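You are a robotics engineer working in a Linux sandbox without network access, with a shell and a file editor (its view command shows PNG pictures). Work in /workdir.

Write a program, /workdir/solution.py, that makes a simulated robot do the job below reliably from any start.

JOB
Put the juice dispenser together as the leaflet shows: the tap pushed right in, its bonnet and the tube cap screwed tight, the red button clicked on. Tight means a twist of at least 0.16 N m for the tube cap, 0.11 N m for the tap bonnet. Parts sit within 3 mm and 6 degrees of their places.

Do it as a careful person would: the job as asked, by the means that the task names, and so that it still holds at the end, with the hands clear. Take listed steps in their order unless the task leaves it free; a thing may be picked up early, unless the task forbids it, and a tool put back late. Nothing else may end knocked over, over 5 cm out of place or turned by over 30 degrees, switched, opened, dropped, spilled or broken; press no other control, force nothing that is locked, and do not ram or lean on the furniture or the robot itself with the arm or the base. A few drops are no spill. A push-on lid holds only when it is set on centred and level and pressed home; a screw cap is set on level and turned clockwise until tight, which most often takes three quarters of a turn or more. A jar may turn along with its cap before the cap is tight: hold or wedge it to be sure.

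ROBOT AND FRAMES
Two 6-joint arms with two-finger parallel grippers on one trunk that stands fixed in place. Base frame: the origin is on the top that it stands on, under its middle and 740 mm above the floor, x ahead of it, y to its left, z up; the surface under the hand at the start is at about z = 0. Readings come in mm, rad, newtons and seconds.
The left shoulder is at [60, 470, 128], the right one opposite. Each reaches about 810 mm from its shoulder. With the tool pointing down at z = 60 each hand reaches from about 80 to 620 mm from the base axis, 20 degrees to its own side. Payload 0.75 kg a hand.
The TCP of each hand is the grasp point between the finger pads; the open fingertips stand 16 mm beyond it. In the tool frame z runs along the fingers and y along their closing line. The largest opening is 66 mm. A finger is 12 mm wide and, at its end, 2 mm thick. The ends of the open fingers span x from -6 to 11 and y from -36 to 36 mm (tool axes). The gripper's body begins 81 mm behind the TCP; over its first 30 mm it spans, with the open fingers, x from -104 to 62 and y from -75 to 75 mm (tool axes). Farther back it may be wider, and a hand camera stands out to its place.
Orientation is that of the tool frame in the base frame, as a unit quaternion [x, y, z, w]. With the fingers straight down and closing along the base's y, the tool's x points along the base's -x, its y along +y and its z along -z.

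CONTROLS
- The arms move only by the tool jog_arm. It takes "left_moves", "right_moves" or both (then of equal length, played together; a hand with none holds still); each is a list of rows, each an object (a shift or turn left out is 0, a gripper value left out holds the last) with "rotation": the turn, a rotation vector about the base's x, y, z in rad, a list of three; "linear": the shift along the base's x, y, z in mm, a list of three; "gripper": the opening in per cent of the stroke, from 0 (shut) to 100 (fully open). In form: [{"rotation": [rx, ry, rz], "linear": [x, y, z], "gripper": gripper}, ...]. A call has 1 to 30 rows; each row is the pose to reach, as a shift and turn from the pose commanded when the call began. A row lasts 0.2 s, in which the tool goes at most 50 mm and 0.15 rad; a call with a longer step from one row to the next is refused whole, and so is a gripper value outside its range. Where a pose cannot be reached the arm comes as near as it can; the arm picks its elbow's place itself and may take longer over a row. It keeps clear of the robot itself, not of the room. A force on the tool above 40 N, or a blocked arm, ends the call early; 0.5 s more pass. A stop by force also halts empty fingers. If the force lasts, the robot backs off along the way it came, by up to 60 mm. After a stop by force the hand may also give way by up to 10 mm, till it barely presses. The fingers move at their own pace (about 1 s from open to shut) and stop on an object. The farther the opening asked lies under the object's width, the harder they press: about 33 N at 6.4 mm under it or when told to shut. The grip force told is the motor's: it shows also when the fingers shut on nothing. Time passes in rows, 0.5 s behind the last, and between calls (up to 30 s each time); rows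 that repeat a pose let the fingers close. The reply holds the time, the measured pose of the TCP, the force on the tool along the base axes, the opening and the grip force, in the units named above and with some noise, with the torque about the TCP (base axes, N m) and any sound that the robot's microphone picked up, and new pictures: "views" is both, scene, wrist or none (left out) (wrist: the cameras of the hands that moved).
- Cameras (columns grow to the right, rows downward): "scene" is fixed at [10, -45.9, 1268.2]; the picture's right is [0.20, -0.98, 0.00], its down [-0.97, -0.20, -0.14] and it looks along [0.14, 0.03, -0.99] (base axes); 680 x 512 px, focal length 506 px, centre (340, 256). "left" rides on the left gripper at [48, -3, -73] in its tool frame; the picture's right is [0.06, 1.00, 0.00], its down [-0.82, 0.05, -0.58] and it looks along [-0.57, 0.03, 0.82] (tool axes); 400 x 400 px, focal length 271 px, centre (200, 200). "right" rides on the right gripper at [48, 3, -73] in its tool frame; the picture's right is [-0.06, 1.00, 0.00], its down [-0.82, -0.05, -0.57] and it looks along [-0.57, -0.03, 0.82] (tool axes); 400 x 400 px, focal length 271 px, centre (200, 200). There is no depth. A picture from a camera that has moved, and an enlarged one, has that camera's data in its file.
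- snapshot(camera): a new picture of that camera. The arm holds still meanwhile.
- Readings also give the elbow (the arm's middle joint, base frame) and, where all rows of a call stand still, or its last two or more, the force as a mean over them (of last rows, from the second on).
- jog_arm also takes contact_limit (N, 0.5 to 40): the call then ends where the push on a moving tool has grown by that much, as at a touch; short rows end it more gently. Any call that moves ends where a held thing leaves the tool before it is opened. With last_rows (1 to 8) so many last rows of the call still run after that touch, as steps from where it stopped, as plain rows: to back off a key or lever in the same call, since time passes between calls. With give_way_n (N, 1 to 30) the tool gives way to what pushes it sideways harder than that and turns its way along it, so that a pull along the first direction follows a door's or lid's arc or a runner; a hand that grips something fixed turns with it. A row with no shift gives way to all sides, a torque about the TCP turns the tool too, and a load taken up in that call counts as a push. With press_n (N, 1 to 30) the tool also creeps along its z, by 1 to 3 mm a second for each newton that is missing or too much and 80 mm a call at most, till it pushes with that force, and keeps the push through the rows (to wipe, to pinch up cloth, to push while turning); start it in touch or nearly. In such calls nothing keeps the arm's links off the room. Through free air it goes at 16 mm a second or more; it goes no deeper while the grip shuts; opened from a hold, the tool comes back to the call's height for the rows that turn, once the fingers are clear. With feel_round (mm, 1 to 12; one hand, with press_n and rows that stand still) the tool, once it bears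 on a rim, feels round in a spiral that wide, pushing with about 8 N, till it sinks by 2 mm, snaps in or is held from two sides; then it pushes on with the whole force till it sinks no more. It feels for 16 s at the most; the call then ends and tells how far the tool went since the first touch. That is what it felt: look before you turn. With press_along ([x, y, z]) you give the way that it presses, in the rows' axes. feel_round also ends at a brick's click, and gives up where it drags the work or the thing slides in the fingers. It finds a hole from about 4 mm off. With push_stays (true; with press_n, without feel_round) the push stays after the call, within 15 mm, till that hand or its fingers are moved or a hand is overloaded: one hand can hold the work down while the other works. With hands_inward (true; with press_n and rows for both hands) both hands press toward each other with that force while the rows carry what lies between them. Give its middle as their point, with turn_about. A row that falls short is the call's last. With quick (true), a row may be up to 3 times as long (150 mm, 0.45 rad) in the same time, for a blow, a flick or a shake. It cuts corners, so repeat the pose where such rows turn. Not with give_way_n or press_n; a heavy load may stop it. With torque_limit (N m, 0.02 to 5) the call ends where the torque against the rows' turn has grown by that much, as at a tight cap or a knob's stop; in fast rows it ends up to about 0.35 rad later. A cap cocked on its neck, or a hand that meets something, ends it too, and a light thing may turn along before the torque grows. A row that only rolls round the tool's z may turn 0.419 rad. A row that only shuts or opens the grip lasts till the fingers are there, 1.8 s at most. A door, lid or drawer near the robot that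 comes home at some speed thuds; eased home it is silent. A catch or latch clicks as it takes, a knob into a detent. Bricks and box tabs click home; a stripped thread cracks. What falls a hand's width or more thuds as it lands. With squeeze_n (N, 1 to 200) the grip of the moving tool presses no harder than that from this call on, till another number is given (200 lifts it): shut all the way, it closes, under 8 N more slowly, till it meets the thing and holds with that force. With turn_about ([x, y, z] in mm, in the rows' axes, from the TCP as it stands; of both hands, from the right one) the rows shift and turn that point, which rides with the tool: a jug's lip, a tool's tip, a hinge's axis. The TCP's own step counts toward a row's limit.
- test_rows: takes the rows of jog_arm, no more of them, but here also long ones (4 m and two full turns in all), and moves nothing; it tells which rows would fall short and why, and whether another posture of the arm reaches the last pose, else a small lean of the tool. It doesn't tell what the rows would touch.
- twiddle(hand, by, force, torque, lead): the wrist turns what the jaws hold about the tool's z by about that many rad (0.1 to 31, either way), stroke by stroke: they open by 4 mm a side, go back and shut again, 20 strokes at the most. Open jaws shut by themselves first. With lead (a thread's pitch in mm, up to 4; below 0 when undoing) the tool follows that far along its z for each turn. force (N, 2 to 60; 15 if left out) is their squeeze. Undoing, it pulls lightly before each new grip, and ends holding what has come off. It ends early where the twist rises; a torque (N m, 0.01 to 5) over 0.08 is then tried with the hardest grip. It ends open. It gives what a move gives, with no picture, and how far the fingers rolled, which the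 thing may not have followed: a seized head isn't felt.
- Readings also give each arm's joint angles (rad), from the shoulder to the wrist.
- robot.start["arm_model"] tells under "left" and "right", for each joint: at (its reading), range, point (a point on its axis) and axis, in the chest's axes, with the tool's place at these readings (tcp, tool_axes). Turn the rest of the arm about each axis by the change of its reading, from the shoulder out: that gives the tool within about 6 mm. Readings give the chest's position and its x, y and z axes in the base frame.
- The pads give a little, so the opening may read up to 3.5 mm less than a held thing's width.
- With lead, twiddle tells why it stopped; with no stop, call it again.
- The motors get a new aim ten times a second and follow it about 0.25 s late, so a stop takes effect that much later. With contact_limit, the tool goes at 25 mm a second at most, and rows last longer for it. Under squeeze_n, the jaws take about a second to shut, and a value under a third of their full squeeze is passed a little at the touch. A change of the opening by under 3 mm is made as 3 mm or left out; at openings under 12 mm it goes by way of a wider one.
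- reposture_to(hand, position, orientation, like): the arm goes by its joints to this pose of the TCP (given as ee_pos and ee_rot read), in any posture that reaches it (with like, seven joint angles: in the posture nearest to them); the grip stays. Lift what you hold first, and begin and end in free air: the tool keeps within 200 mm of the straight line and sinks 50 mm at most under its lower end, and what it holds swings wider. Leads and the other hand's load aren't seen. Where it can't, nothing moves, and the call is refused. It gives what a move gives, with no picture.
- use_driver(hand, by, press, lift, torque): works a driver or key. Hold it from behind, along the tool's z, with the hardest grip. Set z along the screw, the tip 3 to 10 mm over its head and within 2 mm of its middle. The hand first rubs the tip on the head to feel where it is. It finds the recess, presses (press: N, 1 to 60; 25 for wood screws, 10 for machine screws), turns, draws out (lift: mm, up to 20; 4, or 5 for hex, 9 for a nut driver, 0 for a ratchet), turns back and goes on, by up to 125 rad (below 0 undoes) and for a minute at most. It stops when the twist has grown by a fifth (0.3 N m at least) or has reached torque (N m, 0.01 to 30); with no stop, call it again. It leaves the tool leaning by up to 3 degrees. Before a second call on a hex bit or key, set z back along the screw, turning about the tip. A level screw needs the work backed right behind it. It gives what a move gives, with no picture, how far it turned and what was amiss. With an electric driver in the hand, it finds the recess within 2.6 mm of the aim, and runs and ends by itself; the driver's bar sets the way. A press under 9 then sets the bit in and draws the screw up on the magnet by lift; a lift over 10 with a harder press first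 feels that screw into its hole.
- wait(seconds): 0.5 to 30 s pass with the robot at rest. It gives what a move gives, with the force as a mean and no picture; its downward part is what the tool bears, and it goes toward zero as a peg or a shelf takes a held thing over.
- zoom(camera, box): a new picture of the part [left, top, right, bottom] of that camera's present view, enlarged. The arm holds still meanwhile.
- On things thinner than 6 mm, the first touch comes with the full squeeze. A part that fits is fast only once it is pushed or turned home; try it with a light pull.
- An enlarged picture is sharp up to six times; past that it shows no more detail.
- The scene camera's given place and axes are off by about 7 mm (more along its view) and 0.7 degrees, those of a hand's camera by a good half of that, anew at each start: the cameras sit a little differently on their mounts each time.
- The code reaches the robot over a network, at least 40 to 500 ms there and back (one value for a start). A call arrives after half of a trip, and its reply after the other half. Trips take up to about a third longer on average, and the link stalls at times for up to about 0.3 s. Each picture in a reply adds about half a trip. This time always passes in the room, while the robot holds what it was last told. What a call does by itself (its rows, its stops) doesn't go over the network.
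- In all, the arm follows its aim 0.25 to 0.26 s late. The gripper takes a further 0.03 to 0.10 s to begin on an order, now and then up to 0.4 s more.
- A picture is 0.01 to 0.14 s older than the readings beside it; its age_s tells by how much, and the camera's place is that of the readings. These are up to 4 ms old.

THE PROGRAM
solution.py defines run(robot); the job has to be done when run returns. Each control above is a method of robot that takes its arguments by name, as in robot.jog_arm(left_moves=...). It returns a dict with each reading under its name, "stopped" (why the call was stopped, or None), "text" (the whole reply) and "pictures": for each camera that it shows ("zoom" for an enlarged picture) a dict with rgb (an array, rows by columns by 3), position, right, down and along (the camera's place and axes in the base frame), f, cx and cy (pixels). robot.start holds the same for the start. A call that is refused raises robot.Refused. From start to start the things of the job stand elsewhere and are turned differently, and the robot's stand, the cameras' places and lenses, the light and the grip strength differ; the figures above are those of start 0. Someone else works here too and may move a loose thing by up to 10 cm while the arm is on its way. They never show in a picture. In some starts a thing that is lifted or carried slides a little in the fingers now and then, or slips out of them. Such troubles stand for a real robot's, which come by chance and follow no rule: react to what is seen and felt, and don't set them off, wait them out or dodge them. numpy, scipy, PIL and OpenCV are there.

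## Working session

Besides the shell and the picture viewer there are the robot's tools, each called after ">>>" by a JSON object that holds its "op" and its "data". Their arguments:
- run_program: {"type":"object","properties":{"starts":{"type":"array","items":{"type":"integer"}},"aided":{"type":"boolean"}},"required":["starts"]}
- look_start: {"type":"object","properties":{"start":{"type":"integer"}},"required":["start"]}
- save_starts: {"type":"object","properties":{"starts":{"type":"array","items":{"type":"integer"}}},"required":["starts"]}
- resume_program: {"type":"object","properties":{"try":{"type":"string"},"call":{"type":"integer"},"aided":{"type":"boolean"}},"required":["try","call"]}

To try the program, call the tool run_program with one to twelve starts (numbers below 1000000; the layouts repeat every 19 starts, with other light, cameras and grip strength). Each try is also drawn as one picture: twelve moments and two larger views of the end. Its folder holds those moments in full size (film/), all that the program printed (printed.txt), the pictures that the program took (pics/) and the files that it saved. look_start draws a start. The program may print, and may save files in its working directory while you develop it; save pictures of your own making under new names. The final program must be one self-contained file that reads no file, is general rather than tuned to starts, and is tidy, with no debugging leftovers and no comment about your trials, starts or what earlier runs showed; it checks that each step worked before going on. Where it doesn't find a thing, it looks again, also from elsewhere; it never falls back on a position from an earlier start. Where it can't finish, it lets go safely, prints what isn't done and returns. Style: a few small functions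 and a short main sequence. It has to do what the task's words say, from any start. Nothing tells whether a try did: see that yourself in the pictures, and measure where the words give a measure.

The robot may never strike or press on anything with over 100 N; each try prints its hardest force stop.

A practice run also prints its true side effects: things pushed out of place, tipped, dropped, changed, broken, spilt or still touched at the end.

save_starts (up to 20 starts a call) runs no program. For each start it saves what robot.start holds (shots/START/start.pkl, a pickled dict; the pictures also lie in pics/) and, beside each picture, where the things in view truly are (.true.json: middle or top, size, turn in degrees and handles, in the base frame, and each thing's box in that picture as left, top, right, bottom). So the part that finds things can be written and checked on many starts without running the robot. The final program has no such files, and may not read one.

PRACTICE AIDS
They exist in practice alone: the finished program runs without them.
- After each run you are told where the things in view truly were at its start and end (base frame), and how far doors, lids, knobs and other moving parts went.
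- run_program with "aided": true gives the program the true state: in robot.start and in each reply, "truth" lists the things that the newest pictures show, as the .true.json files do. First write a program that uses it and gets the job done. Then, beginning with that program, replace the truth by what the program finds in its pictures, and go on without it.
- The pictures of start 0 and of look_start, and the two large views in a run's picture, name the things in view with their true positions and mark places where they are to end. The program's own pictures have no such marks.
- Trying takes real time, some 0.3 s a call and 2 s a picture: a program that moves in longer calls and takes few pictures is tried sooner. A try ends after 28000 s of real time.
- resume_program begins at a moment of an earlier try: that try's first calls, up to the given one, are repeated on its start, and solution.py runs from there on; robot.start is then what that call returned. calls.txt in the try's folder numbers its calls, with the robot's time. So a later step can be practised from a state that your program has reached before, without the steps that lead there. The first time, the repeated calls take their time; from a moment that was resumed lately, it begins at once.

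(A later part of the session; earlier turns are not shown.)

```bash
cd /workdir/dev; ./lg 070_start60 "=== STEP 5" "END" | head -70
```

```text
=== STEP 5 push the tap in #317 t630
> fetch tap #317 t630
-> pick right tap #317 t630
 fit 68 rest ok r tap score 0.66 n 224 sur 0.4 moved [-0.3 -0.1 -0.1 -0.1 -0.1 0.1] vs truth [-0.5 -1.6 4.3 0.1 -0.1 0.1]
 fit 69 rest ok r tap score 0.63 n 278 sur 0.6 moved [-0.1 -0.2 -0.3 0.2 -0.1 0.1] vs truth [-0.6 -1.8 4. 0.3 -0.2 0.2]
 fit 70 held ok r tap score 0.63 n 296 sur 1.9 moved [-1.2 -0.2 -0.8 0.8 -0.1 0.3] vs truth [-0.6 9.7 16.7 -38.3 -0.6 0.5]
 [0.36, 0.63, 0.67, 0.48, 0.34, 0.27]
> insert right #329 t653
 fit 71 held ok r tap score 0.77 n 296 sur 1.3 moved [0.3 -0.6 -0.8 -0.1 -0.1 0.2] vs truth [3.5 3.1 0.4 -0.4 -0.1 0.4]
 [0.24, 0.77, 0.79, 0.79, 0.78, 0.78]
 fit 72 rest ok r stand score 0.72 n 77 sur 0.7 moved [0.8 -0.5 0.2 -0. -0. -0. ] vs truth [3. 4.1 0.4 0.3 0.1 -0.3]
 fit 73 rest ok r tank score 0.58 n 133 sur 0.9 moved [-0.4 1. -0.2 0.1 -0.1 -0.5] vs truth [3.2 4.3 0.3 0.4 -0. 0.2]
 fit 74 held ok r tap score 0.75 n 296 sur 1.8 moved [-0.1 0.1 0. 0. -0. 0.1] vs truth [3.1 3.8 0. 0.4 -0.2 0. ]
 [0.75, 0.78, 0.78, 0.78, 0.78, 0.78]
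 fit 75 rest ok r stand score 0.71 n 87 sur 0.7 moved [0.4 -0.2 -0.1 -0.1 0.1 -0. ] vs truth [3. 4.1 0.4 0.2 0.1 -0.3]
 fit 76 rest ok r tank score 0.58 n 126 sur 0.8 moved [0.1 0.2 0.2 0.2 -0.1 -0.1] vs truth [3.3 4.4 0.5 0.5 -0. 0.1]
-> enter right #338 t681
-< enter True
> release right #375 t728
> is_seated right tap #378 t734
 fit 77 rest ok r stand score 0.62 n 486 sur 1.2 moved [-0.7 0.5 0.2 0.2 -0.1 0.1] vs truth [2.1 3.6 0.6 0.5 -0.1 -0.2]
 fit 78 rest ok r tank score 0.44 n 283 sur 2.3 moved [-2.3 1.2 -0.5 -0.3 0.3 -1. ] vs truth [1.6 2.6 0. -0.1 0.4 0.7]
 fit 79 rest ok r tap score 0.74 n 232 sur 3.1 moved [-0.5 -7.9 -2.1 1.6 1. 0.6] vs truth [2.3 3.7 -1.7 2.2 0.7 0.4]
 fit 80 rest ok r stand score 0.62 n 329 sur 1.5 moved [0.6 1. 0.4 0.2 -0.2 -0.1] vs truth [3.4 4.1 0.9 0.5 -0.2 -0.3]
 fit 81 rest ok r tank score 0.55 n 296 sur 1.7 moved [0.3 1.2 0.2 0.2 0.1 -0.3] vs truth [2.6 3.7 0.6 0.4 0.3 0.3]
 fit 82 rest ok r tap score 0.74 n 229 sur 1.6 moved [-0.3 -0.4 0.7 0.6 -0.3 0.2] vs truth [2. 3.9 -0.8 2.8 0.3 0.6]
 fit 83 rest ok r stand score 0.63 n 286 sur 1.4 moved [-0.2 1. 0.3 0.2 -0.2 0.1] vs truth [2.7 4.2 0.8 0.5 -0.2 -0.2]
 fit 84 rest ok r tank score 0.46 n 318 sur 4.1 moved [0.2 2.3 0.2 0.9 -0.5 -0.1] vs truth [2.9 5.3 0.6 1.1 -0.3 0.3]
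 fit 85 rest ok r tap score 0.74 n 205 sur 0.9 moved [-0.1 0. 0.1 -0. -0.3 -0.1] vs truth [1.9 3.9 -0.8 2.6 0.1 0.4]
 misfit [1.8 7.5 2.3]
 TRUTH tap [296.0, 46.0, 150.0] yaw 85.0 tilt 2 [121.0, 179.0] in seat [1.4 -8. -1.2 0. 0. 0. ]
< is_seated False
> recover #385 t758
 fit 86 rest ok l tap score 0.62 n 233 sur 0.7 moved [-0.4 0.1 -1.7 0.4 0.3 -1.5] vs truth [1.5 4.1 -2.4 3. 0.6 -1. ]
 fit 87 rest ok l tap score 0.56 n 192 sur 1.3 moved [-1. -0.4 0.9 -0.2 -0.1 0.2] vs truth [0.6 3.7 -1.6 2.8 0.5 -0.8]
 fit 88 rest ok l tap score 0.50 n 202 sur 1.5 moved [0.4 -0.2 0.4 -0.3 0.2 0.5] vs truth [1.4 3.7 -1.6 2.5 0.7 -0.4]
=== STEP 5 push the tap in #404 t811
> is_seated left tap #404 t811
 fit 89 rest ok l stand score 0.57 n 320 sur 1.5 moved [-0.2 0.8 0.2 0.3 0.2 -0.2] vs truth [2.7 4.1 0.7 0.6 0.2 -0.4]
 fit 90 rest ok l tank score 0.35 n 255 sur 1.6 moved [0.4 2. 0.2 0.1 0. -1.7] vs truth [3.5 3.5 0.7 0.4 0. -0. ]
 fit 91 rest ok l tap score 0.58 n 222 sur 0.7 moved [0.4 -0.4 -0.6 0.2 -0.8 0.8] vs truth [1.7 3.4 -2.3 2.9 -0.2 0.3]
 fit 92 rest ok l stand score 0.47 n 679 sur 2.0 moved [-0.2 0.4 0.7 0.3 0.2 -0.3] vs truth [2.6 3.7 1.2 0.7 0.2 -0.6]
 fit 93 rest ok l tank score 0.37 n 314 sur 0.8 moved [0. -0.5 -0.5 0. -0. 0. ] vs truth [3.4 2.5 0.1 0.4 -0. 0.1]
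 fit 94 rest ok l tap score 0.50 n 250 sur 1.0 moved [0.9 0. 0.6 -0.3 -0.1 0.3] vs truth [2.5 3.4 -1.7 2.6 -0.3 0.5]
 fit 95 rest ok l stand score 0.61 n 162 sur 1.8 moved [-1.6 0.8 -0.4 -0.1 0.2 -0. ] vs truth [1.4 4. 0.2 0.3 0.2 -0.3]
 fit 96 rest ok l tank score 0.35 n 318 sur 2.6 moved [-1.4 1.1 -0.8 -0.3 0.3 0.1] vs truth [2.2 3.7 -0.2 0.1 0.4 0.1]
 fit 97 rest ok l tap score 0.59 n 195 sur 0.6 moved [-0.3 0.2 -0.5 -0.1 0.1 0. ] vs truth [2.2 3.7 -2.1 2.6 -0.1 0.5]
 misfit [2.9 7.5 2.3]
 TRUTH tap [296.0, 46.0, 150.0] yaw 85.0 tilt 2 [121.0, 179.0] in seat [1.4 -8. -1.2 0. 0. 0. ]
< is_seated False
> fetch tap #411 t829
-> pick left tap #411 t829
 fit 98 rest FAIL l tap score 0.32 n 101 sur 1.8 moved [8.4 -4.9 -0.3 0. 0.2 4.1] vs truth [13.2 -0.8 3.6 2.6 -0. 5.6]
XXXX pick raised: the tap is not where it was ['pick', 'spot']
> recover #414 t843
 fit 99 rest ok l tap score 0.58 n 207 sur 0.9 moved [-3.2 0.1 0. 0. 0.1 -2. ] vs truth [2.5 2.9 -1.9 2.6 -0. -0.5]
 fit 100 rest ok l tap score 0.57 n 183 sur 1.0 moved [-0.3 -0.4 -0. -0.2 0.2 0.4] vs truth [2.3 2.5 -2. 2.3 0.2 -0.1]
 fit 101 rest ok l tap score 0.57 n 195 sur 1.2 moved [-1. 0. 1. -0. 0.1 -0.1] vs truth [1.5 2.7 -1.1 2.3 0.2 -0.3]
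=== STEP 5 push the tap in #431 t890
> is_seated left tap #431 t890
 fit 102 rest ok l stand score 0.57 n 301 sur 1.1 moved [-0. 0.8 0.3 0.2 0.1 -0.1] vs truth [2.8 4.1 0.8 0.5 0.2 -0.5]
 fit 103 rest ok l tank score 0.35 n 231 sur 2.9 moved [2.4 0.7 -0.8 -0.2 0.1 -4.6] vs truth [5.1 3.5 -0.2 0.2 0.2 -1.9]
 fit 104 rest ok l tap score 0.59 n 267 sur 0.5 moved [-0.2 0.3 -0.3 0.8 -0.3 -0.3] vs truth [1.9 3.1 -1.9 3.1 -0.1 -0.5]
 fit 105 rest ok l stand score 0.66 n 297 sur 1.4 moved [-1.3 -0.3 0.2 -0.1 0.2 0. ] vs truth [1.5 3.2 0.7 0.3 0.2 -0.3]
 fit 106 rest ok l tank score 0.41 n 328 sur 2.1 moved [-1.3 0.2 -0.7 -0.3 -0.1 0.4] vs truth [3.3 3.5 -0.2 0. 0. -1.4]
 fit 107 rest ok l tap score 0.58 n 190 sur 0.8 moved [0.3 -0.5 0.5 -0.1 0.1 0.2] vs truth [2.2 2.5 -1.4 3. 0. -0.3]
 fit 108 rest ok l stand score 0.63 n 248 sur 1.2 moved [-0.8 0.5 0.3 -0.1 0.1 0. ] vs truth [2. 3.9 0.9 0.3 0.2 -0.3]
 fit 109 rest ok l tank score 0.31 n 312 sur 1.9 moved [-0.8 0.8 -0.2 -0.2 -0.1 0.2] vs truth [3.1 4.3 0.2 0.1 -0.1 -1.3]
 fit 110 rest ok l tap score 0.58 n 189 sur 0.6 moved [-0.2 0. -0.2 -0.1 0.2 -0.1] vs truth [2. 2.8 -1.6 2.9 0.2 -0.5]
 misfit [3. 7.3 2.8]
```

```bash
cd /workdir/dev; ./lg 070_start58 "=== STEP 13" "END" | head -30
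```

```text
=== STEP 13 square the tank up #1113 t1872
> straddle left bonnet #1113 t1872
 fit 196 rest FAIL l tap score 0.29 n 38 sur 0.7 moved [2.8 1.1 0. 0. -0. 1.2] vs truth [17.6 0. 0.9 0.4 0. 8.2]
 fit 197 rest FAIL l plunger score 0.00 n 0 sur -1.0 moved [-0. 0. 0. 0. -0. 0.] vs truth [-2. -15. 0.9 -0.3 -0.1 2. ]
 fit 198 rest FAIL l bonnet score 0.33 n 56 sur 4.9 moved [4. 8.5 4.4 -0.4 -0.1 0. ] vs truth [2. -6. 5. 0.6 0.5 2. ]
XXXX straddle raised: the bonnet does not show ['straddle']
> recover #1116 t1877
 fit 199 rest ok l bonnet score 0.56 n 107 sur 3.5 moved [-2.3 12.6 -3.2 3.5 -1.9 -0. ] vs truth [-4.3 -2. -2.5 -1.2 -3.4 2. ]
 fit 200 rest ok l bonnet score 0.51 n 124 sur 1.1 moved [0.8 0.6 0. 0.2 0.4 0. ] vs truth [-3.5 -1.9 -2.1 -0.8 -3.5 2. ]
 fit 201 rest ok l bonnet score 0.45 n 106 sur 1.2 moved [0.4 1.2 1.2 -0. 0. 0. ] vs truth [-3.4 -0.9 -0.7 -0.8 -3.5 2. ]
=== STEP 13 square the tank up #1131 t1918
> straddle left bonnet #1131 t1918
 fit 202 rest ok l tap score 0.52 n 113 sur 2.5 moved [-12.7 -1.3 -0.5 0.4 0.6 -6.6] vs truth [2.5 -4.2 0.4 0.7 0.7 0.3]
 fit 203 rest FAIL l plunger score 0.00 n 0 sur -1.0 moved [-0. 0. 0. 0. 0. -0.] vs truth [-3.2 -2.2 0.4 -0.8 -0.6 2. ]
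 fit 204 rest FAIL l bonnet score 0.31 n 73 sur 3.1 moved [2.9 5.3 -2.4 -0.3 0.4 0. ] vs truth [-0.4 16.9 -3.1 -1.3 -3.6 2. ]
XXXX straddle raised: the bonnet does not show ['straddle']
> recover #1133 t1923
 fit 205 rest ok l bonnet score 0.72 n 81 sur 3.1 moved [0.3 -11.4 3.7 -0.7 -1.9 0. ] vs truth [-3.1 -0.1 1.7 -3.6 -3.2 2. ]
 fit 206 rest ok l bonnet score 0.66 n 79 sur 0.7 moved [0.2 0.6 -0.6 0.1 0.1 0. ] vs truth [-2.9 0.8 0.9 -3.5 -3.3 2. ]
 fit 207 rest ok l bonnet score 0.52 n 84 sur 1.5 moved [-0.5 -1.9 -1.2 0. 0.2 -0. ] vs truth [-3.5 -1.2 -0.2 -3.3 -3.3 2. ]
=== STEP 13 square the tank up #1149 t1964
> straddle left bonnet #1149 t1964
 fit 208 rest FAIL l tap score 0.19 n 238 sur 2.4 moved [-9.9 1.2 0.6 -0.2 0. -2.2] vs truth [5. -1.4 1.6 0.1 0.1 4.7]
 fit 209 rest FAIL l plunger score 0.00 n 0 sur -1.0 moved [0. -0. 0. -0. -0. 0.] vs truth [-2. -15. 0.9 -0.3 -0.1 2. ]
 fit 210 rest FAIL l bonnet score 0.36 n 63 sur 3.5 moved [3.1 6.4 0.8 -0.9 -0.1 0. ] vs truth [0.9 -6.9 1.6 -2.7 -2.2 2. ]
XXXX straddle raised: the bonnet does not show ['straddle']
> recover #1152 t1969
 fit 211 rest ok l bonnet score 0.53 n 108 sur 3.0 moved [-1.6 10.7 -4.1 0.8 -2.2 -0. ] vs truth [-3.5 -2.3 -3.2 -4.8 -3.8 2. ]
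 fit 212 rest ok l bonnet score 0.47 n 61 sur 1.9 moved [1.4 2.8 3. 0. -0.3 -0. ] vs truth [-2.4 -0.1 0.4 -5.1 -3.8 2. ]
 fit 213 rest ok l bonnet score 0.50 n 95 sur 0.8 moved [-0.6 -0.2 -0.6 -0.1 0.3 -0. ] vs truth [-3. -0.8 -0.5 -4.8 -3.7 2. ]
```

```bash
cd /workdir/dev; ./lg 070_start60 "> enter right #338" "> is_seated" all | cut -c1-120
```

```text
-> enter right #338 t681
 . #339 t684 jog_ r 3 [336.2 38.8 148.1] F [4. 6. -4.] M [-0.11, 0.05, -0.1] gap 55.0 
 . #340 t686 jog_ r 3 [331. 38.6 152.2] F [5. 5. -4.] M [0.09, -0.02, 0.16] gap 55.0 
 . #341 t686 jog_ r 1 [328.3 39.4 150.8] F [4. 5. -4.] M [0.09, -0.02, 0.15] gap 55.0 
 . #342 t688 jog_ r 1 [328.9 38.3 150.1] F [4. 5. -5.] M [-0.05, -0.03, 0.04] gap 55.0 
 . #343 t689 jog_ r 1 [327.5 38.9 149.7] F [2. 2. -4.] M [0.07, 0.0, -0.07] gap 55.0 
 . #344 t690 jog_ r 1 [327. 39.4 150.1] F [3. 3. -4.] M [-0.17, -0.03, -0.01] gap 55.0 
 . #345 t691 jog_ r 1 [325.6 39.4 150.8] F [0. 1. -4.] M [-0.1, 0.02, -0.08] gap 55.0 
 . #346 t692 jog_ r 4 [318.1 39.1 151.2] F [4. 6. -3.] M [-0.18, -0.03, -0.01] gap 55.0 
 . #347 t694 jog_ r 3 [315.8 39.4 150.8] F [4. 4. -3.] M [-0.14, 0.04, -0.07] gap 55.0 
 . #348 t695 jog_ r 2 [308.8 40.8 151.1] F [3. 5. -3.] M [0.05, -0.06, 0.07] gap 55.0 
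 . #349 t696 jog_ r 2 [304.6 41.3 151.2] F [5. 6. -4.] M [0.02, -0.03, 0.11] gap 55.0 
 . #350 t697 jog_ r 2 [303.3 39.9 151.2] F [5. 6. -4.] M [0.12, -0.05, 0.06] gap 55.0 
 . #351 t699 jog_ r 2 [303.4 38.9 151.2] F [6. 4. -4.] M [0.11, -0.03, 0.15] gap 55.0 
 . #352 t700 jog_ r 2 [303.4 38.5 151.2] F [6. 4. -3.] M [-0.11, 0.0, -0.12] gap 55.0 
 . #353 t701 jog_ r 2 [303.4 38.5 151.1] F [8. 3. -5.] M [0.16, 0.01, -0.04] gap 55.0 
 . #354 t702 jog_ r 2 [303.3 38.4 151.4] F [8. 6. -4.] M [-0.14, -0.06, -0.21] gap 55.0 
 . #355 t704 jog_ r 2 [303.4 38.3 151.2] F [8. 2. -4.] M [0.21, 0.0, -0.13] gap 55.0 
 . #356 t705 jog_ r 2 [303.4 38.3 151.3] F [7. 2. -3.] M [-0.12, -0.07, -0.27] gap 55.0 
 . #357 t706 jog_ r 2 [303.3 38.5 151.6] F [9. 1. -3.] M [-0.15, -0.05, 0.02] gap 55.0 
 . #358 t707 jog_ r 2 [303.2 38.8 152.7] F [9. 0. -3.] M [-0.09, -0.08, -0.3] gap 55.0 
 . #359 t708 jog_ r 2 [303.6 38.7 151.5] F [9. -1. -4.] M [0.2, -0.09, -0.12] gap 55.0 
 . #360 t710 jog_ r 2 [303.5 38.9 152. ] F [9. -1. -2.] M [-0.13, -0.08, -0.24] gap 55.0 
 . #361 t711 jog_ r 2 [303.4 39.6 152.9] F [9. -2. -2.] M [-0.12, -0.1, -0.25] gap 55.0 
 . #362 t712 jog_ r 2 [303.4 39.6 153. ] F [11. -0. -2.] M [-0.18, -0.2, -0.15] gap 55.0 
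 . #363 t713 jog_ r 2 [302.9 39.6 153.7] F [11. -0. -0.] M [-0.2, -0.2, -0.24] gap 55.0 
 . #364 t714 jog_ r 2 [303. 39.7 154.1] F [12. -1. -0.] M [-0.2, -0.18, -0.13] gap 55.0 
 . #365 t716 jog_ r 2 [302.6 39.7 154. ] F [11. -3. -2.] M [0.04, -0.1, -0.1] gap 55.0 
 . #366 t717 jog_ r 2 [301.9 40.1 153.9] F [10. -4. -1.] M [-0.12, -0.1, -0.35] gap 55.0 
 . #367 t718 jog_ r 2 [301.5 40.4 154. ] F [12. -3. 1.] M [-0.16, -0.19, -0.12] gap 55.0 
 . #368 t719 jog_ r 2 [300.9 40.9 154.6] F [12. -3. 1.] M [-0.26, -0.21, -0.2] gap 55.0 
 . #369 t721 jog_ r 2 [300.8 41. 154.3] F [13. -4. 2.] M [-0.18, -0.15, -0.08] gap 55.0 
 . #370 t722 jog_ r 2 [300.4 41.6 154.5] F [14. -2. 2.] M [0.03, -0.17, -0.06] gap 55.0 
 . #371 t723 jog_ r 2 [300.4 41.5 154.3] F [13. -2. 1.] M [0.25, -0.08, -0.16] gap 55.0 
 . #372 t724 jog_ r 2 [301.2 41.4 153. ] F [17. -1. 2.] M [0.18, -0.12, 0.04] gap 55.0 
 . #373 t726 jog_ r 2 [300.8 41.4 153.3] F [15. 0. 4.] M [-0.11, -0.01, -0.38] gap 55.0 
 . #374 t727 jog_ r 2 [300.7 41.4 153.3] F [16. 0. 2.] M [0.13, 0.02, -0.28] gap 55.0 
 . #375 t728 jog_ r 2 [301.3 41.5 152.6] F [21. 2. 3.] M [0.32, -0.12, 0.0] gap 55.0 
-< enter True
> release right #375 t728
 . #376 t732 jog_ r 14 [302.3 40. 151.4] F [-1. -1. -2.] M [0.15, -0.05, 0.05] gap 55.0 
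 . #377 t733 jog_ r 1 g65 [302.3 40. 151.3] F [-0. -1. -2.] M [0.09, -0.05, 0.1] gap 65.0 
 . #378 t734 jog_ r 4 [333.3 37.9 155. ] F [-3. -3. 2.] M [-0.12, 0.0, -0.13] gap 65.0 
> withdraw left #378 t734
```

```bash
cd /workdir/dev; ./lg 070_start58 "=== STEP 4" "=== STEP 13" | grep -E "STEP|TRUTH|misfit|XXXX|rest .* tank|< enter" | cut -c1-170
```

```text
=== STEP 4 fit the tank #331 t614
 fit 61 rest ok l tank score 0.56 n 325 sur 0.5 moved [-0.4 0.4 0.4 -0.1 -0. -0.1] vs truth [-0.2 5.7 0.4 -0.1 -0.1 0.2]
 fit 62 rest ok l tank score 0.43 n 366 sur 1.0 moved [-0.7 0.1 0.1 0.1 0.3 0.5] vs truth [-1. 5.8 0.5 0. 0.2 0.8]
-< enter True
 fit 69 rest ok l tank score 0.56 n 349 sur 1.4 moved [2.4 -1.5 2. -0.3 -0.4 0. ] vs truth [2.3 -3.3 -0.8 0.5 -0.7 -0.4]
 fit 71 rest ok l tank score 0.53 n 407 sur 1.7 moved [0.2 -0.4 0.7 -0.2 0.5 0.3] vs truth [2.2 -3.5 -0.3 0.4 -0.2 -0.1]
 fit 73 rest ok l tank score 0.52 n 415 sur 2.4 moved [-1.6 0.3 -0.4 -0.3 0.6 0.2] vs truth [0.6 -3. -1. 0.2 0.2 0.1]
 misfit [1.5 -1.3 0.8]
 TRUTH tank [243.0, 52.0, 195.0] yaw -91.0 tilt 0 [135.0, 255.0] in seat [1.7 -0.9 0. 0. 0. 1. ]
=== STEP 5 push the tap in #372 t688
 fit 84 rest ok l tank score 0.63 n 117 sur 2.2 moved [-1.3 1.5 -0.7 0. -0.2 4.1] vs truth [-1.2 -2.3 -0.1 0.4 0.1 3.5]
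 fit 87 rest ok l tank score 0.65 n 92 sur 1.3 moved [0.6 0.2 0. 0.1 0.1 -0.5] vs truth [-0.5 -2.3 0.1 0.5 0.3 3. ]
-< enter True
 fit 89 rest ok l tank score 0.41 n 427 sur 1.5 moved [-0.6 1.9 -0.3 0.1 -0.1 0.6] vs truth [1.1 -4.1 0.2 0.4 0.3 -2. ]
 fit 92 rest ok l tank score 0.53 n 164 sur 3.5 moved [2.4 -0.7 -0.9 0.2 0. 0.7] vs truth [3.4 -5.4 -0.4 0.5 0.4 -1.4]
 fit 95 rest ok l tank score 0.38 n 303 sur 2.0 moved [-1.8 0.7 0.2 0.1 -0.1 0.1] vs truth [0.5 -4.3 0.7 0.4 0.3 -1.5]
 misfit [3.9 0.5 2.4]
 TRUTH tap [156.0, 51.0, 150.0] yaw -89.0 tilt 1 [122.0, 179.0] in seat [0.4 -0.8 -1.2 0. 0. 0. ]
=== STEP 6 fit the plunger #472 t852
-< enter True
 misfit [1.8 -0.7 1.5]
 TRUTH plunger [134.0, 52.0, 173.0] yaw 100.0 tilt 2 [148.0, 198.0] in seat [-0.4 0. 0. -0. -0. -171. ]
=== STEP 7 set the bonnet on #539 t961
-< enter True
 misfit [0.4 -0.7 1.7]
 TRUTH bonnet [132.0, 52.0, 180.0] yaw 32.0 tilt 2 [171.0, 189.0] in seat [-0.4 -1. 6.7 0. 0. 121. ]
=== STEP 8 screw the bonnet tight #599 t1067
 misfit [0.5 0.5 1. ]
 TRUTH bonnet [133.0, 49.0, 174.0] yaw 41.0 tilt 1 [166.0, 183.0] in seat [-0.4 -1. 0.7 0. 0. 130. ]
=== STEP 9 click the button on #794 t1357
-< enter True
 misfit [0.8 0.2 0.4]
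 TRUTH button [133.0, 50.0, 196.0] yaw -6.0 tilt 2 [187.0, 204.0] in seat [-0.4 -1. 1.7 0. 0. 83. ]
=== STEP 10 fit the ice tube #856 t1462
 fit 157 rest ok r tank score 0.42 n 203 sur 0.6 moved [-0.4 0.8 -0.2 0.1 0. 0.3] vs truth [-1.5 -2.4 0.5 0.5 0.2 -2.4]
 fit 160 rest ok r tank score 0.25 n 238 sur 1.4 moved [-0.3 0.2 -1.1 0.1 0.3 -0. ] vs truth [-1.7 -2.5 -0.6 0.5 0.5 -2.5]
 fit 163 rest ok r tank score 0.34 n 283 sur 1.6 moved [-0.5 -0.1 -0.8 0. 0.4 -0.1] vs truth [-1.8 -2.8 -0.9 0.5 0.6 -2.5]
-< enter True
 fit 165 rest ok r tank score 0.43 n 372 sur 2.1 moved [1.9 0.4 -0.6 -0.4 -0.3 -0.6] vs truth [0.1 -4. 0. 0.1 -0.1 -3.2]
 fit 168 rest ok r tank score 0.34 n 400 sur 2.2 moved [0.1 0.9 -0.8 0. -0.2 2.1] vs truth [-0.6 -3. -0.1 0.4 -0.1 -1.1]
 fit 171 rest ok r tank score 0.37 n 363 sur 1.6 moved [0.3 -1. -0.3 -0.4 -0.1 0. ] vs truth [-0.5 -4.5 0.1 0. 0. -1.1]
 misfit [1.2 -1.7 0.4]
 TRUTH tube [256.0, 52.0, 199.0] yaw 44.0 tilt 0 [139.0, 259.0] in seat [0.2 0.7 0. 0. 0. 133. ]
=== STEP 11 set the cap on #907 t1547
-< enter True
 misfit [0.2 -1.2 0.4]
 TRUTH cap [256.0, 53.0, 261.0] yaw 51.0 tilt 0 [253.0, 269.0] in seat [-0. 0. 6. 0. 0. 7.]
=== STEP 12 screw the cap tight #959 t1630
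 misfit [0.4 -0.9 1.3]
 TRUTH cap [254.0, 53.0, 255.0] yaw -171.0 tilt 0 [247.0, 263.0] in seat [0. 0. 0. 0. 0. 9.]
```

```bash
cd /workdir/runs; ls 070_start60; for f in 06[5-9]*/log.txt 070*/log.txt; do echo $f; grep -E "=== STEP|heard" $f | awk '/STEP/{s=$3} /heard/{sub(/.*heard/,"");print "  step " s ":" substr($0,1,60)}' | sort | uniq -c; done; tail -5 070_start60/printed.txt
```

```text
calls.txt
ck0.pkl
ck1.pkl
ck15.pkl
ck2.pkl
ck3.pkl
ck4.pkl
ck5.pkl
film
film.png
fit
log.txt
pics
printed.txt
solution.py
065_start38/log.txt
065_start40/log.txt
065_start42/log.txt
065_start47/log.txt
065_start50/log.txt
065_start53/log.txt
065_start54/log.txt
065_start55/log.txt
066_start16/log.txt
066_start3/log.txt
066_start4/log.txt
066_start9/log.txt
067_start16/log.txt
067_start3/log.txt
067_start4/log.txt
067_start9/log.txt
068_start16/log.txt
068_start3/log.txt
068_start4/log.txt
068_start9/log.txt
      1   step 9:: snap
070_start57/log.txt
070_start58/log.txt
      1   step 9:: snap
070_start60/log.txt
070_start73/log.txt
tap: the tap is not where it was
tap: the tap is not where it was
tap: the tap is not where it was
tap: the tap is nowhere to be seen
Stopped: too much goes wrong with the tap. Not done: push the tap in, fit the plunger, set the bonnet on, screw the bonnet tight, click the button on, fit the ice tube, set the cap on, screw the cap tight, square the tank up, put the lid on
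```

```bash
cd /workdir/dev; ./lg 070_start58 "=== STEP 5" "> is_seated" all | sed -n '/> enter/,$p' | cut -c1-70;  ./lg 068_start9 "=== STEP 5" "> is_seated" all | sed -n '/> enter/,$p' | cut -c1-70
```

```text
-> enter left #424 t775
 . #425 t778 jog_ l 2 [98.9 55.1 152.1] F [1. -5. -4.] M [0.04, 0.01, 
 . #426 t779 jog_ l 3 [108.3 54.5 150.7] F [-2. 4. 1.] M [-0.07, 0.01,
 . #427 t780 jog_ l 1 [109.9 55.1 149.2] F [-0. 4. -1.] M [-0.15, 0.01
 . #428 t781 jog_ l 1 [109.8 55.1 149.2] F [-1. -0. -0.] M [0.15, 0.0,
 . #429 t782 jog_ l 1 [110.3 55.3 149.5] F [-0. -1. -2.] M [0.04, 0.05
 . #430 t782 jog_ l 1 [110.2 55.4 148.7] F [0. -2. -5.] M [-0.17, 0.06
 . #431 t783 jog_ l 1 [110.3 55.4 149.7] F [2. -4. -5.] M [-0.14, 0.03
 . #432 t784 jog_ l 1 [109.8 55.2 150.7] F [1. -3. -6.] M [-0.15, 0.07
 . #433 t785 jog_ l 1 [108.4 55.8 152.8] F [0. -2. -2.] M [0.06, 0.01,
 . #434 t786 jog_ l 1 [110.2 55.6 152.4] F [1. -2. -3.] M [-0.1, 0.02,
 . #435 t787 jog_ l 1 [110.1 55.5 152.4] F [2. -2. -1.] M [0.03, -0.04
 . #436 t788 jog_ l 1 [110.3 55.6 150.8] F [2. -2. -3.] M [-0.15, 0.04
 . #437 t789 jog_ l 5 [118.7 56.6 150.3] F [-2. 4. 4.] M [0.13, -0.05,
 . #438 t790 jog_ l 3 [122.2 56.8 150.5] F [-3. 4. 3.] M [0.11, -0.04,
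 . #439 t792 jog_ l 2 [124.8 56.7 150.5] F [-3. 4. 4.] M [0.14, -0.06,
 . #440 t793 jog_ l 2 [127.7 57.7 150.2] F [-4. 4. 3.] M [0.11, -0.04,
 . #441 t794 jog_ l 2 [130.4 58. 150.5] F [-4. 3. 2.] M [0.01, -0.03, 
 . #442 t795 jog_ l 2 [133.6 57. 150.5] F [-4. 4. 1.] M [-0.08, 0.05, 
 . #443 t796 jog_ l 2 [133.7 56.5 150.5] F [-7. 5. 3.] M [0.12, -0.05,
 . #444 t797 jog_ l 2 [133.8 56.4 150.4] F [-8. 5. 3.] M [0.11, -0.06,
 . #445 t798 jog_ l 2 [133.8 55.8 150.3] F [-8. 6. 3.] M [-0.02, -0.05
 . #446 t799 jog_ l 2 [133.8 54.8 149.9] F [-10. 4. -0.] M [-0.09, 0.0
 . #447 t800 jog_ l 2 [133.7 54.5 150.2] F [-8. 1. 0.] M [-0.06, 0.0, 
 . #448 t801 jog_ l 2 [133.7 54.4 150.4] F [-9. 0. 0.] M [-0.04, 0.02,
 . #449 t802 jog_ l 2 [133.7 54.7 150. ] F [-8. 0. 1.] M [0.16, -0.06,
 . #450 t803 jog_ l 2 [133.7 54.9 150.1] F [-10. -2. 0.] M [0.11, 0.07
 . #451 t804 jog_ l 2 [133.7 54.9 149.9] F [-11. -4. -3.] M [-0.2, 0.0
 . #452 t805 jog_ l 2 [133.7 55.3 149.9] F [-10. -4. 1.] M [0.15, -0.0
 . #453 t806 jog_ l 2 [133.5 55.4 149.8] F [-12. -2. 2.] M [0.1, 0.05,
 . #454 t807 jog_ l 2 [133.6 55.6 149.9] F [-12. -4. -2.] M [-0.26, 0.
 . #455 t808 jog_ l 2 [133.6 55.6 150. ] F [-12. -4. -1.] M [0.02, -0.
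 . #456 t809 jog_ l 2 [133.6 55.7 149.9] F [-14. -2. 2.] M [0.11, 0.02
 . #457 t810 jog_ l 2 [133.6 55.7 150. ] F [-14. -4. -1.] M [-0.02, 0.
 . #458 t811 jog_ l 2 [133.8 55.9 150.2] F [-14. -5. 1.] M [0.11, -0.0
 . #459 t812 jog_ l 2 [133.8 56. 150.1] F [-17. -4. -2.] M [0.0, 0.08,
-< enter True
> release left #459 t812
 . #460 t815 jog_ l 9 [133.7 56.6 149.9] F [2. -1. -1.] M [0.05, -0.02
 . #461 t816 jog_ l 1 g65 [133.6 56.6 149.9] F [1. -2. -0.] M [0.09, -
 . #462 t817 jog_ l 4 [101.6 58.3 149.5] F [2. -5. -6.] M [-0.11, 0.0,
> withdraw right #462 t817
-> enter left #310 t618
 . #311 t621 jog_ l 4 [93. 67.1 151.1] F [2. 3. 1.] M [0.11, 0.09, -0.
 . #312 t622 jog_ l 2 [92.2 66.8 152.7] F [-2. -4. -5.] M [-0.09, -0.0
 . #313 t623 jog_ l 1 [92.8 66.2 153.2] F [-2. -4. -4.] M [-0.09, -0.0
 . #314 t624 jog_ l 1 [93.2 66.2 153.1] F [-1. -2. -4.] M [0.0, -0.01,
 . #315 t625 jog_ l 1 [93.5 66.1 154.4] F [-1. -2. -0.] M [0.14, 0.12,
 . #316 t626 jog_ l 1 [94.6 66.8 155.9] F [1. 0. 0.] M [0.12, 0.04, -0
 . #317 t627 jog_ l 1 [94.8 66.8 154.2] F [1. 3. 3.] M [0.13, 0.02, -0
 . #318 t628 jog_ l 1 [94.8 66.8 153.2] F [1. 4. 2.] M [-0.01, 0.0, -0
 . #319 t629 jog_ l 1 [94.6 66.4 153.3] F [0. 3. 0.] M [-0.12, -0.05, 
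 . #320 t630 jog_ l 1 [93.7 65.6 152.1] F [1. 5. 2.] M [-0.04, 0.01, 0
 . #321 t631 jog_ l 1 [93.7 65.6 152.1] F [2. 4. 2.] M [-0.01, 0.02, 0
 . #322 t632 jog_ l 1 [93.6 65.4 152.2] F [0. 4. 0.] M [-0.1, -0.04, 0
 . #323 t633 jog_ l 1 [94.6 65.1 152.6] F [2. 3. -2.] M [-0.15, -0.09,
 . #324 t634 jog_ l 2 [95.5 64.8 152.8] F [-3. -4. -5.] M [-0.11, -0.0
 . #325 t635 jog_ l 2 [95.5 64.4 152.4] F [1. 4. 2.] M [0.13, 0.09, 0.
 . #326 t636 jog_ l 2 [95.5 64.1 152.8] F [0. 3. -1.] M [-0.09, -0.04,
 . #327 t637 jog_ l 2 [95.6 63.2 153.2] F [-1. 2. 2.] M [0.16, 0.1, 0.
 . #328 t638 jog_ l 2 [95.7 63.1 153.3] F [-3. 0. -1.] M [-0.1, -0.07,
 . #329 t639 jog_ l 2 [95.7 63. 153.4] F [-3. -1. -1.] M [-0.12, -0.07
 . #330 t640 jog_ l 2 [95.7 63.1 153.3] F [-3. -1. -1.] M [-0.03, -0.0
 . #331 t641 jog_ l 2 [95.7 63.5 152.9] F [-4. -4. -2.] M [0.1, 0.01, 
 . #332 t642 jog_ l 2 [95.9 64.6 151.7] F [-6. -5. -3.] M [0.12, 0.03,
 . #333 t644 jog_ l 2 [96. 64.5 151.7] F [-5. -2. -5.] M [-0.09, -0.14
 . #334 t645 jog_ l 2 [96. 64.3 151.9] F [-7. -2. -4.] M [-0.1, -0.05,
 . #335 t646 jog_ l 2 [96. 64.4 151.8] F [-7. -2. -3.] M [0.1, 0.04, -
 . #336 t647 jog_ l 2 [96.1 64.2 152.1] F [-8. -2. -2.] M [0.06, 0.04,
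 . #337 t648 jog_ l 2 [95.9 64.5 152.6] F [-9. -4. -6.] M [0.03, 0.05,
 . #338 t649 jog_ l 2 [96.1 64.4 153.8] F [-10. -0. -2.] M [0.17, 0.11
 . #339 t650 jog_ l 2 [96.1 64.4 153.6] F [-10. -3. -4.] M [-0.11, -0.
 . #340 t651 jog_ l 2 [96.1 64.4 153.4] F [-10. 0. -4.] M [-0.11, -0.0
 . #341 t652 jog_ l 2 [96.1 64.5 153. ] F [-12. 0. -4.] M [-0.08, -0.0
 . #342 t654 jog_ l 2 [96. 64.5 152.8] F [-12. -1. -4.] M [-0.14, -0.1
 . #343 t655 jog_ l 2 [96.2 64.5 152.7] F [-12. -1. -5.] M [-0.08, -0.
 . #344 t656 jog_ l 2 [96.3 64.6 153.2] F [-13. -1. -2.] M [0.14, 0.02
 . #345 t657 jog_ l 2 [96.9 64.3 153.3] F [-14. -0. -4.] M [-0.03, -0.
-< enter False
 . #346 t659 jog_ l 7 [96.1 64.7 152.1] F [0. -1. -3.] M [0.07, -0.02,
 . #347 t660 jog_ l 3 [82.5 65.8 151.8] F [2. 3. 1.] M [0.1, 0.07, -0.
 . #348 t662 jog_ l 4 [97.1 87.7 155.4] F [-7. -5. -5.] M [-0.03, 0.01
 . #349 snapshot left
 fit 77 held ok l tap score 0.81 n 264 sur 1.1 moved [0.1 -0. 0.7 0. -
 [0.39, 0.81, 0.82, 0.82, 0.82, 0.82]
 fit 78 rest FAIL l stand score 0.00 n 0 sur -1.0 moved [0. 0. 0. 0. 0
 fit 79 rest ok l tank score 0.79 n 21 sur 1.2 moved [-0.8 1. -0.8 0. 
-> enter left #349 t662
 . #350 t664 jog_ l 3 [94.1 73.4 148.5] F [2. 4. 0.] M [-0.04, -0.04, 
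 . #351 t666 jog_ l 2 [92.2 71.8 152.3] F [-3. -5. -4.] M [-0.12, -0.0
 . #352 t666 jog_ l 1 [93.7 70.5 153.2] F [-2. -3. -2.] M [-0.12, -0.0
 . #353 t667 jog_ l 1 [93.7 70.4 152.6] F [-1. -4. -3.] M [-0.1, -0.07
 . #354 t668 jog_ l 1 [96.5 70.1 152.1] F [-1. -3. -1.] M [-0.09, -0.0
 . #355 t669 jog_ l 1 [96.4 70.5 151.7] F [-0. -3. -1.] M [0.13, 0.02,
 . #356 t670 jog_ l 1 [93.8 71.2 151.8] F [1. -2. 0.] M [0.15, 0.08, -
 . #357 t671 jog_ l 1 [94.3 72.4 151.9] F [1. 1. 2.] M [0.17, 0.12, 0.
 . #358 t672 jog_ l 1 [94.6 71.7 151. ] F [0. 2. 2.] M [0.1, 0.14, 0.0
 . #359 t673 jog_ l 1 [93.8 70.6 151.8] F [-2. 1. 1.] M [0.02, -0.01, 
 . #360 t674 jog_ l 1 [95.6 71.5 151. ] F [1. 3. 2.] M [-0.1, -0.08, -
 . #361 t675 jog_ l 1 [95.2 71.5 150.1] F [1. 3. 0.] M [-0.12, -0.07, 
 . #362 t676 jog_ l 1 [94.2 71. 149.3] F [0. 4. -0.] M [-0.11, -0.05, 
 . #363 t676 jog_ l 1 [93.8 70.9 149.1] F [-0. 2. -1.] M [-0.11, -0.05
 . #364 t678 jog_ l 3 [96.6 68.5 153.6] F [-1. 2. -4.] M [0.07, 0.08, 
 . #365 t679 jog_ l 3 [98.4 70.3 150.9] F [0. -2. 3.] M [0.14, 0.09, -
 . #366 t680 jog_ l 2 [99.3 70.4 150.1] F [-1. -0. 3.] M [0.12, 0.04, 
 . #367 t681 jog_ l 2 [101.3 70.6 150.4] F [-1. -1. 2.] M [0.12, 0.07,
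 . #368 t682 jog_ l 2 [104.3 70.5 150.3] F [-1. -2. 0.] M [-0.13, -0.0
 . #369 t683 jog_ l 2 [105.5 70.3 150. ] F [-2. -2. -1.] M [-0.09, -0.
 . #370 t685 jog_ l 2 [108.1 70.2 150.1] F [-2. -2. 0.] M [-0.12, -0.0
 . #371 t686 jog_ l 2 [109.8 70. 150. ] F [-1. -1. -0.] M [-0.12, -0.0
 . #372 t687 jog_ l 2 [110.9 69.8 149.8] F [-2. -3. -1.] M [-0.15, -0.
 . #373 t688 jog_ l 2 [112.6 68.9 149.7] F [-3. -3. -2.] M [-0.19, -0.
 . #374 t689 jog_ l 2 [114. 68.7 149.8] F [-3. -4. -2.] M [-0.14, -0.1
 . #375 t690 jog_ l 2 [114.2 68.8 150. ] F [-4. -3. -2.] M [-0.28, -0.
 . #376 t691 jog_ l 2 [114.3 68.6 150.1] F [-4. -3. -3.] M [-0.24, -0.
 . #377 t692 jog_ l 2 [118.7 69.2 149.9] F [-2. -2. -2.] M [-0.05, -0.
 . #378 t693 jog_ l 2 [118.7 68.9 149.9] F [-3. -2. -4.] M [-0.14, -0.
 . #379 t694 jog_ l 2 [118.5 68.6 150.4] F [-5. -3. -6.] M [-0.13, -0.
 . #380 t696 jog_ l 2 [118.3 68.1 150.4] F [-6. -1. -4.] M [-0.15, -0.
 . #381 t697 jog_ l 2 [118.3 67.9 150.5] F [-7. -0. -2.] M [0.06, 0.11
 . #382 t698 jog_ l 2 [118.4 68.2 150.6] F [-7. -2. -5.] M [-0.14, -0.
 . #383 t699 jog_ l 2 [118.9 68.7 152.2] F [-6. -1. -1.] M [0.14, 0.16
 . #384 t700 jog_ l 2 [119.1 68.3 152.6] F [-8. 1. 0.] M [0.16, 0.2, 0
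 . #385 t701 jog_ l 2 [119.1 68.5 152.6] F [-8. 1. -2.] M [-0.03, 0.11
 . #386 t702 jog_ l 2 [119.1 68.2 152.6] F [-8. 1. 2.] M [0.06, 0.11, 
 . #387 t703 jog_ l 2 [118.8 68.3 151.9] F [-10. 2. 3.] M [0.23, 0.22,
 . #388 t704 jog_ l 2 [118.7 68.4 150.7] F [-11. 4. -2.] M [-0.14, -0.
 . #389 t705 jog_ l 2 [118.7 68.3 150.5] F [-12. 1. -1.] M [-0.11, -0.
 . #390 t706 jog_ l 2 [118.8 68.4 150.8] F [-12. 2. 1.] M [0.14, 0.23,
 . #391 t708 jog_ l 2 [118.8 68.3 151.1] F [-12. 4. 1.] M [0.16, 0.19,
 . #392 t709 jog_ l 2 [119.3 68.1 151.2] F [-14. 3. 2.] M [0.15, 0.2, 
-< enter True
> release left #392 t709
 . #393 t710 jog_ l 6 [118.7 67.5 151.4] F [-3. -1. -2.] M [0.01, 0.01
 . #394 t712 jog_ l 1 g65 [120.4 67.4 151.5] F [-1. -2. -2.] M [-0.07,
 . #395 t713 jog_ l 4 [91.5 67.8 152.1] F [2. 4. 2.] M [0.1, 0.05, -0.
> withdraw right #395 t713
```

```bash
cd /workdir/dev; cat t23.py; python3 t23.py; ls ../runs | tail -12
```

```text
import pickle,numpy as np
from sol import *
from scipy.optimize import least_squares
np.set_printoptions(precision=2,suppress=True,linewidth=200)
sg=np.array([1,-1,1,1,1,1]); WAY=[1,1,1,-1,-1,-1,-1,1,1]
A=[]
for n,s in enumerate((57,58,9,4)):
    D=pickle.load(open('/workdir/runs/071_start%d/lag.pkl'%s,'rb'))
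    for i,d in enumerate(D): A.append((2*n+(d[0]<0),d[0],chain(d[0],d[3])[-1],d[4],WAY[i%9]*sg,d[1]))
def levers(side,q):
    fr=chain(side,q); pts=[fr[2][:3,3],fr[4][:3,3],(fr[4][:3,3]+fr[6][:3,3])/2]
    return np.array([[fr[j][:3,a]*(-side if a==Z else 1)@np.cross(p-fr[j][:3,3],UP) for p in pts] for j,a in enumerate(AXES)])
L=np.array([levers(a[1],a[3]) for a in A])/100; W=np.array([a[4] for a in A])
def res(x):
    off=x[:48].reshape(8,6); lag=[]
    for k,side,C,q,w,_ in A: lag.append(joints_for(side,shift(*off[k,:3])@C@to_pose(np.r_[0,0,0,np.radians(off[k,3:])]))-q)
    lag=np.degrees(lag); g=x[48:54]*L[:,:,2]; g[:,1]+=x[54]*L[:,1,0]*USE
    return (lag-g-W*(x[55:61]+x[61:67]*np.abs(L[:,:,2])))
for USE in 1,0:
    r=least_squares(lambda x: np.r_[res(x).ravel(),0.03*x],np.zeros(67)); x=r.x
    print(x[:48].reshape(8,6)); np.set_printoptions(precision=3); print('sag',x[48:55],'band',x[55:61],x[61:67],'rms',res(x).std(0))
[[-0.87  0.78  6.88  0.86 -0.7  -0.04]
 [-1.2  -2.02  9.07 -1.03 -0.54 -0.09]
 [-0.06  1.83  9.45  0.94 -0.47  0.07]
 [-0.34 -0.97  6.29 -0.65 -0.75  0.12]
 [ 0.56  0.65  6.12  0.15 -0.96  0.01]
 [ 0.22  0.4   3.29 -0.3  -0.68  0.03]
 [-0.95  0.67  9.11  0.86 -0.73  0.01]
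 [-0.88 -0.57  7.55 -0.94 -0.47  0.01]]
sag [-0.     0.193  0.181  0.459 -0.087  0.     0.101] band [ 0.073 -0.042  0.089  0.212  0.297  0.118] [-0.     0.168  0.106  0.086 -0.362  0.   ] rms [0.189 0.234 0.411 0.164 0.283 0.244]
[[-1.075  0.73   6.954  0.871 -0.706 -0.026]
 [-1.409 -1.975  9.141 -1.045 -0.545 -0.102]
 [-0.267  1.782  9.514  0.952 -0.481  0.089]
 [-0.547 -0.924  6.36  -0.659 -0.754  0.104]
 [ 0.35   0.606  6.193  0.166 -0.97   0.022]
 [ 0.012  0.44   3.369 -0.316 -0.692  0.014]
 [-1.157  0.624  9.182  0.871 -0.733  0.023]
 [-1.083 -0.525  7.626 -0.956 -0.478 -0.009]]
sag [-0.     0.229  0.172  0.465 -0.027  0.     0.   ] band [ 0.077 -0.08   0.081  0.212  0.297  0.12 ] [ 0.     0.176  0.108  0.085 -0.366  0.   ] rms [0.189 0.245 0.412 0.165 0.284 0.243]
069_start4
070_start57
070_start58
070_start60
070_start73
071_start4
071_start57
071_start58
071_start9
072_start57
073_start57
074_start57
```

```bash
cd /workdir; sed -n '/^class Survey/,/^def on_table/p' src/c_vision.py | head -120; grep -n -A8 "^def on_table\|^def spread" src/c_vision.py
```

```text
class Survey:
    """Least squares over all sightings for joint offsets, camera mounts and resting things.

    The unknowns are six joint offsets and six mount errors for each arm,
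    and six more for each place at which a thing has rested.
    """
    SIGMA = np.array(2 * ([0.02, 0.02, 0.02, 0.06, 0.05, 0.01] + [4] * 3 + [0.007] * 3))
    CAMERA_NOISE, MODEL_NOISE = spread(0.5, 0.5, 0.002, 0.002), spread(0.2, 0.5, 0.004, 0.003)

    def __init__(self):
        self.errors, self.covariance = np.zeros(24), np.diag(self.SIGMA ** 2)
        self.places, self.priors, self.sightings = [], [], []

    def offsets(self, side):
        return self.errors[6 - 6 * side:][:6]

    def mount(self, stance):
        return stance.mount @ to_pose(self.errors[12 - 6 * stance.side:][:6])

    def camera(self, stance):
        """The camera's pose, and how it moves with the calibration errors."""
        side, first, jacobian = stance.side, 6 - 6 * stance.side, np.zeros((6, 24))
        frames = chain(side, stance.q + self.offsets(side))
        pose = frames[-1] @ self.mount(stance)
        for j, axis in enumerate(AXES):
            jacobian[:, first + j] = adjoint(inv(pose) @ frames[j])[:, 3 + axis] * (-side if axis == Z else 1)
        jacobian[:, first + 6:first + 12] = np.eye(6)
        return pose, jacobian

    def add_place(self, pose, covariance):
        self.places.append(pose)
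        self.priors.append((pose, inv(covariance)))
        self.covariance = np.pad(self.covariance, (0, 6))
        self.covariance[-6:, -6:] = covariance
        return len(self.places) - 1

    def linearise(self, stance, pose):
        """A pose as the camera should see it, how that moves with the errors and the pose, and the noise left over."""
        camera, jacobian = self.camera(stance)
        pose = inv(camera) @ pose
        carry = adjoint(inv(pose))
        return pose, np.c_[-carry @ jacobian, np.eye(6)], carry @ self.CAMERA_NOISE @ carry.T + self.MODEL_NOISE

    def predict(self, stance, place):
        """A place as the camera should see it, with its covariance."""
        pose, jacobian, noise = self.linearise(stance, self.places[place])
        unknowns = np.r_[0:24, 24 + 6 * place:30 + 6 * place]
        return pose, jacobian @ self.covariance[np.ix_(unknowns, unknowns)] @ jacobian.T + noise

    def preview(self, stance, pose):
        """The same for a pose that is taken to be exact."""
        pose, jacobian, noise = self.linearise(stance, pose)
        return pose, jacobian[:, :24] @ self.covariance[:24, :24] @ jacobian[:, :24].T + noise

    def solve(self):
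        for _ in range(2):
            size = len(self.covariance)
            normal, pull = np.zeros((size, size)), np.zeros(size)
            normal[:24, :24], pull[:24] = np.diag(self.SIGMA ** -2), -self.errors / self.SIGMA ** 2
            for k, (pose, weight) in enumerate(self.priors):
                own = slice(24 + 6 * k, 30 + 6 * k)
                normal[own, own], pull[own] = weight, -weight @ to_vector(inv(pose) @ self.places[k])
            for stance, place, fit in self.sightings:
                pose, jacobian, noise = self.linearise(stance, self.places[place])
                unknowns = np.r_[0:24, 24 + 6 * place:30 + 6 * place]
                damp = inv(np.eye(6) + fit.information @ noise)
                weight, error = damp @ fit.information, to_vector(inv(pose) @ fit.pose)
                trust = 1 / (1 + error @ weight @ error / 15) if fit.settled else 1
                normal[np.ix_(unknowns, unknowns)] += trust * jacobian.T @ weight @ jacobian
                pull[unknowns] += trust * jacobian.T @ (weight @ error + damp @ fit.pull)
                fit.settled = True
            self.covariance = inv(normal)
            step = self.covariance @ pull
            self.errors += step[:24]
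            self.places = [pose @ to_pose(d) for pose, d in zip(self.places, step[24:].reshape(-1, 6))]
230:def spread(sideways, up, tilt, yaw):
231-    """Covariance of a pose in its own frame."""
232-    return np.diag(np.square([sideways, sideways, up, tilt, tilt, yaw]))
233-
234-
235:def on_table(pose, sideways, yaw):
236-    """Covariance of the pose of a thing that rests on the table, whichever side is up."""
237-    carry = adjoint(inv(pose) @ shift(*pose[:3, 3]))
238-    return carry @ spread(sideways, 0.4, 0.004, yaw) @ carry.T
239-
240-
241-class Survey:
242-    """Least squares over all sightings for joint offsets, camera mounts and resting things.
243-
```

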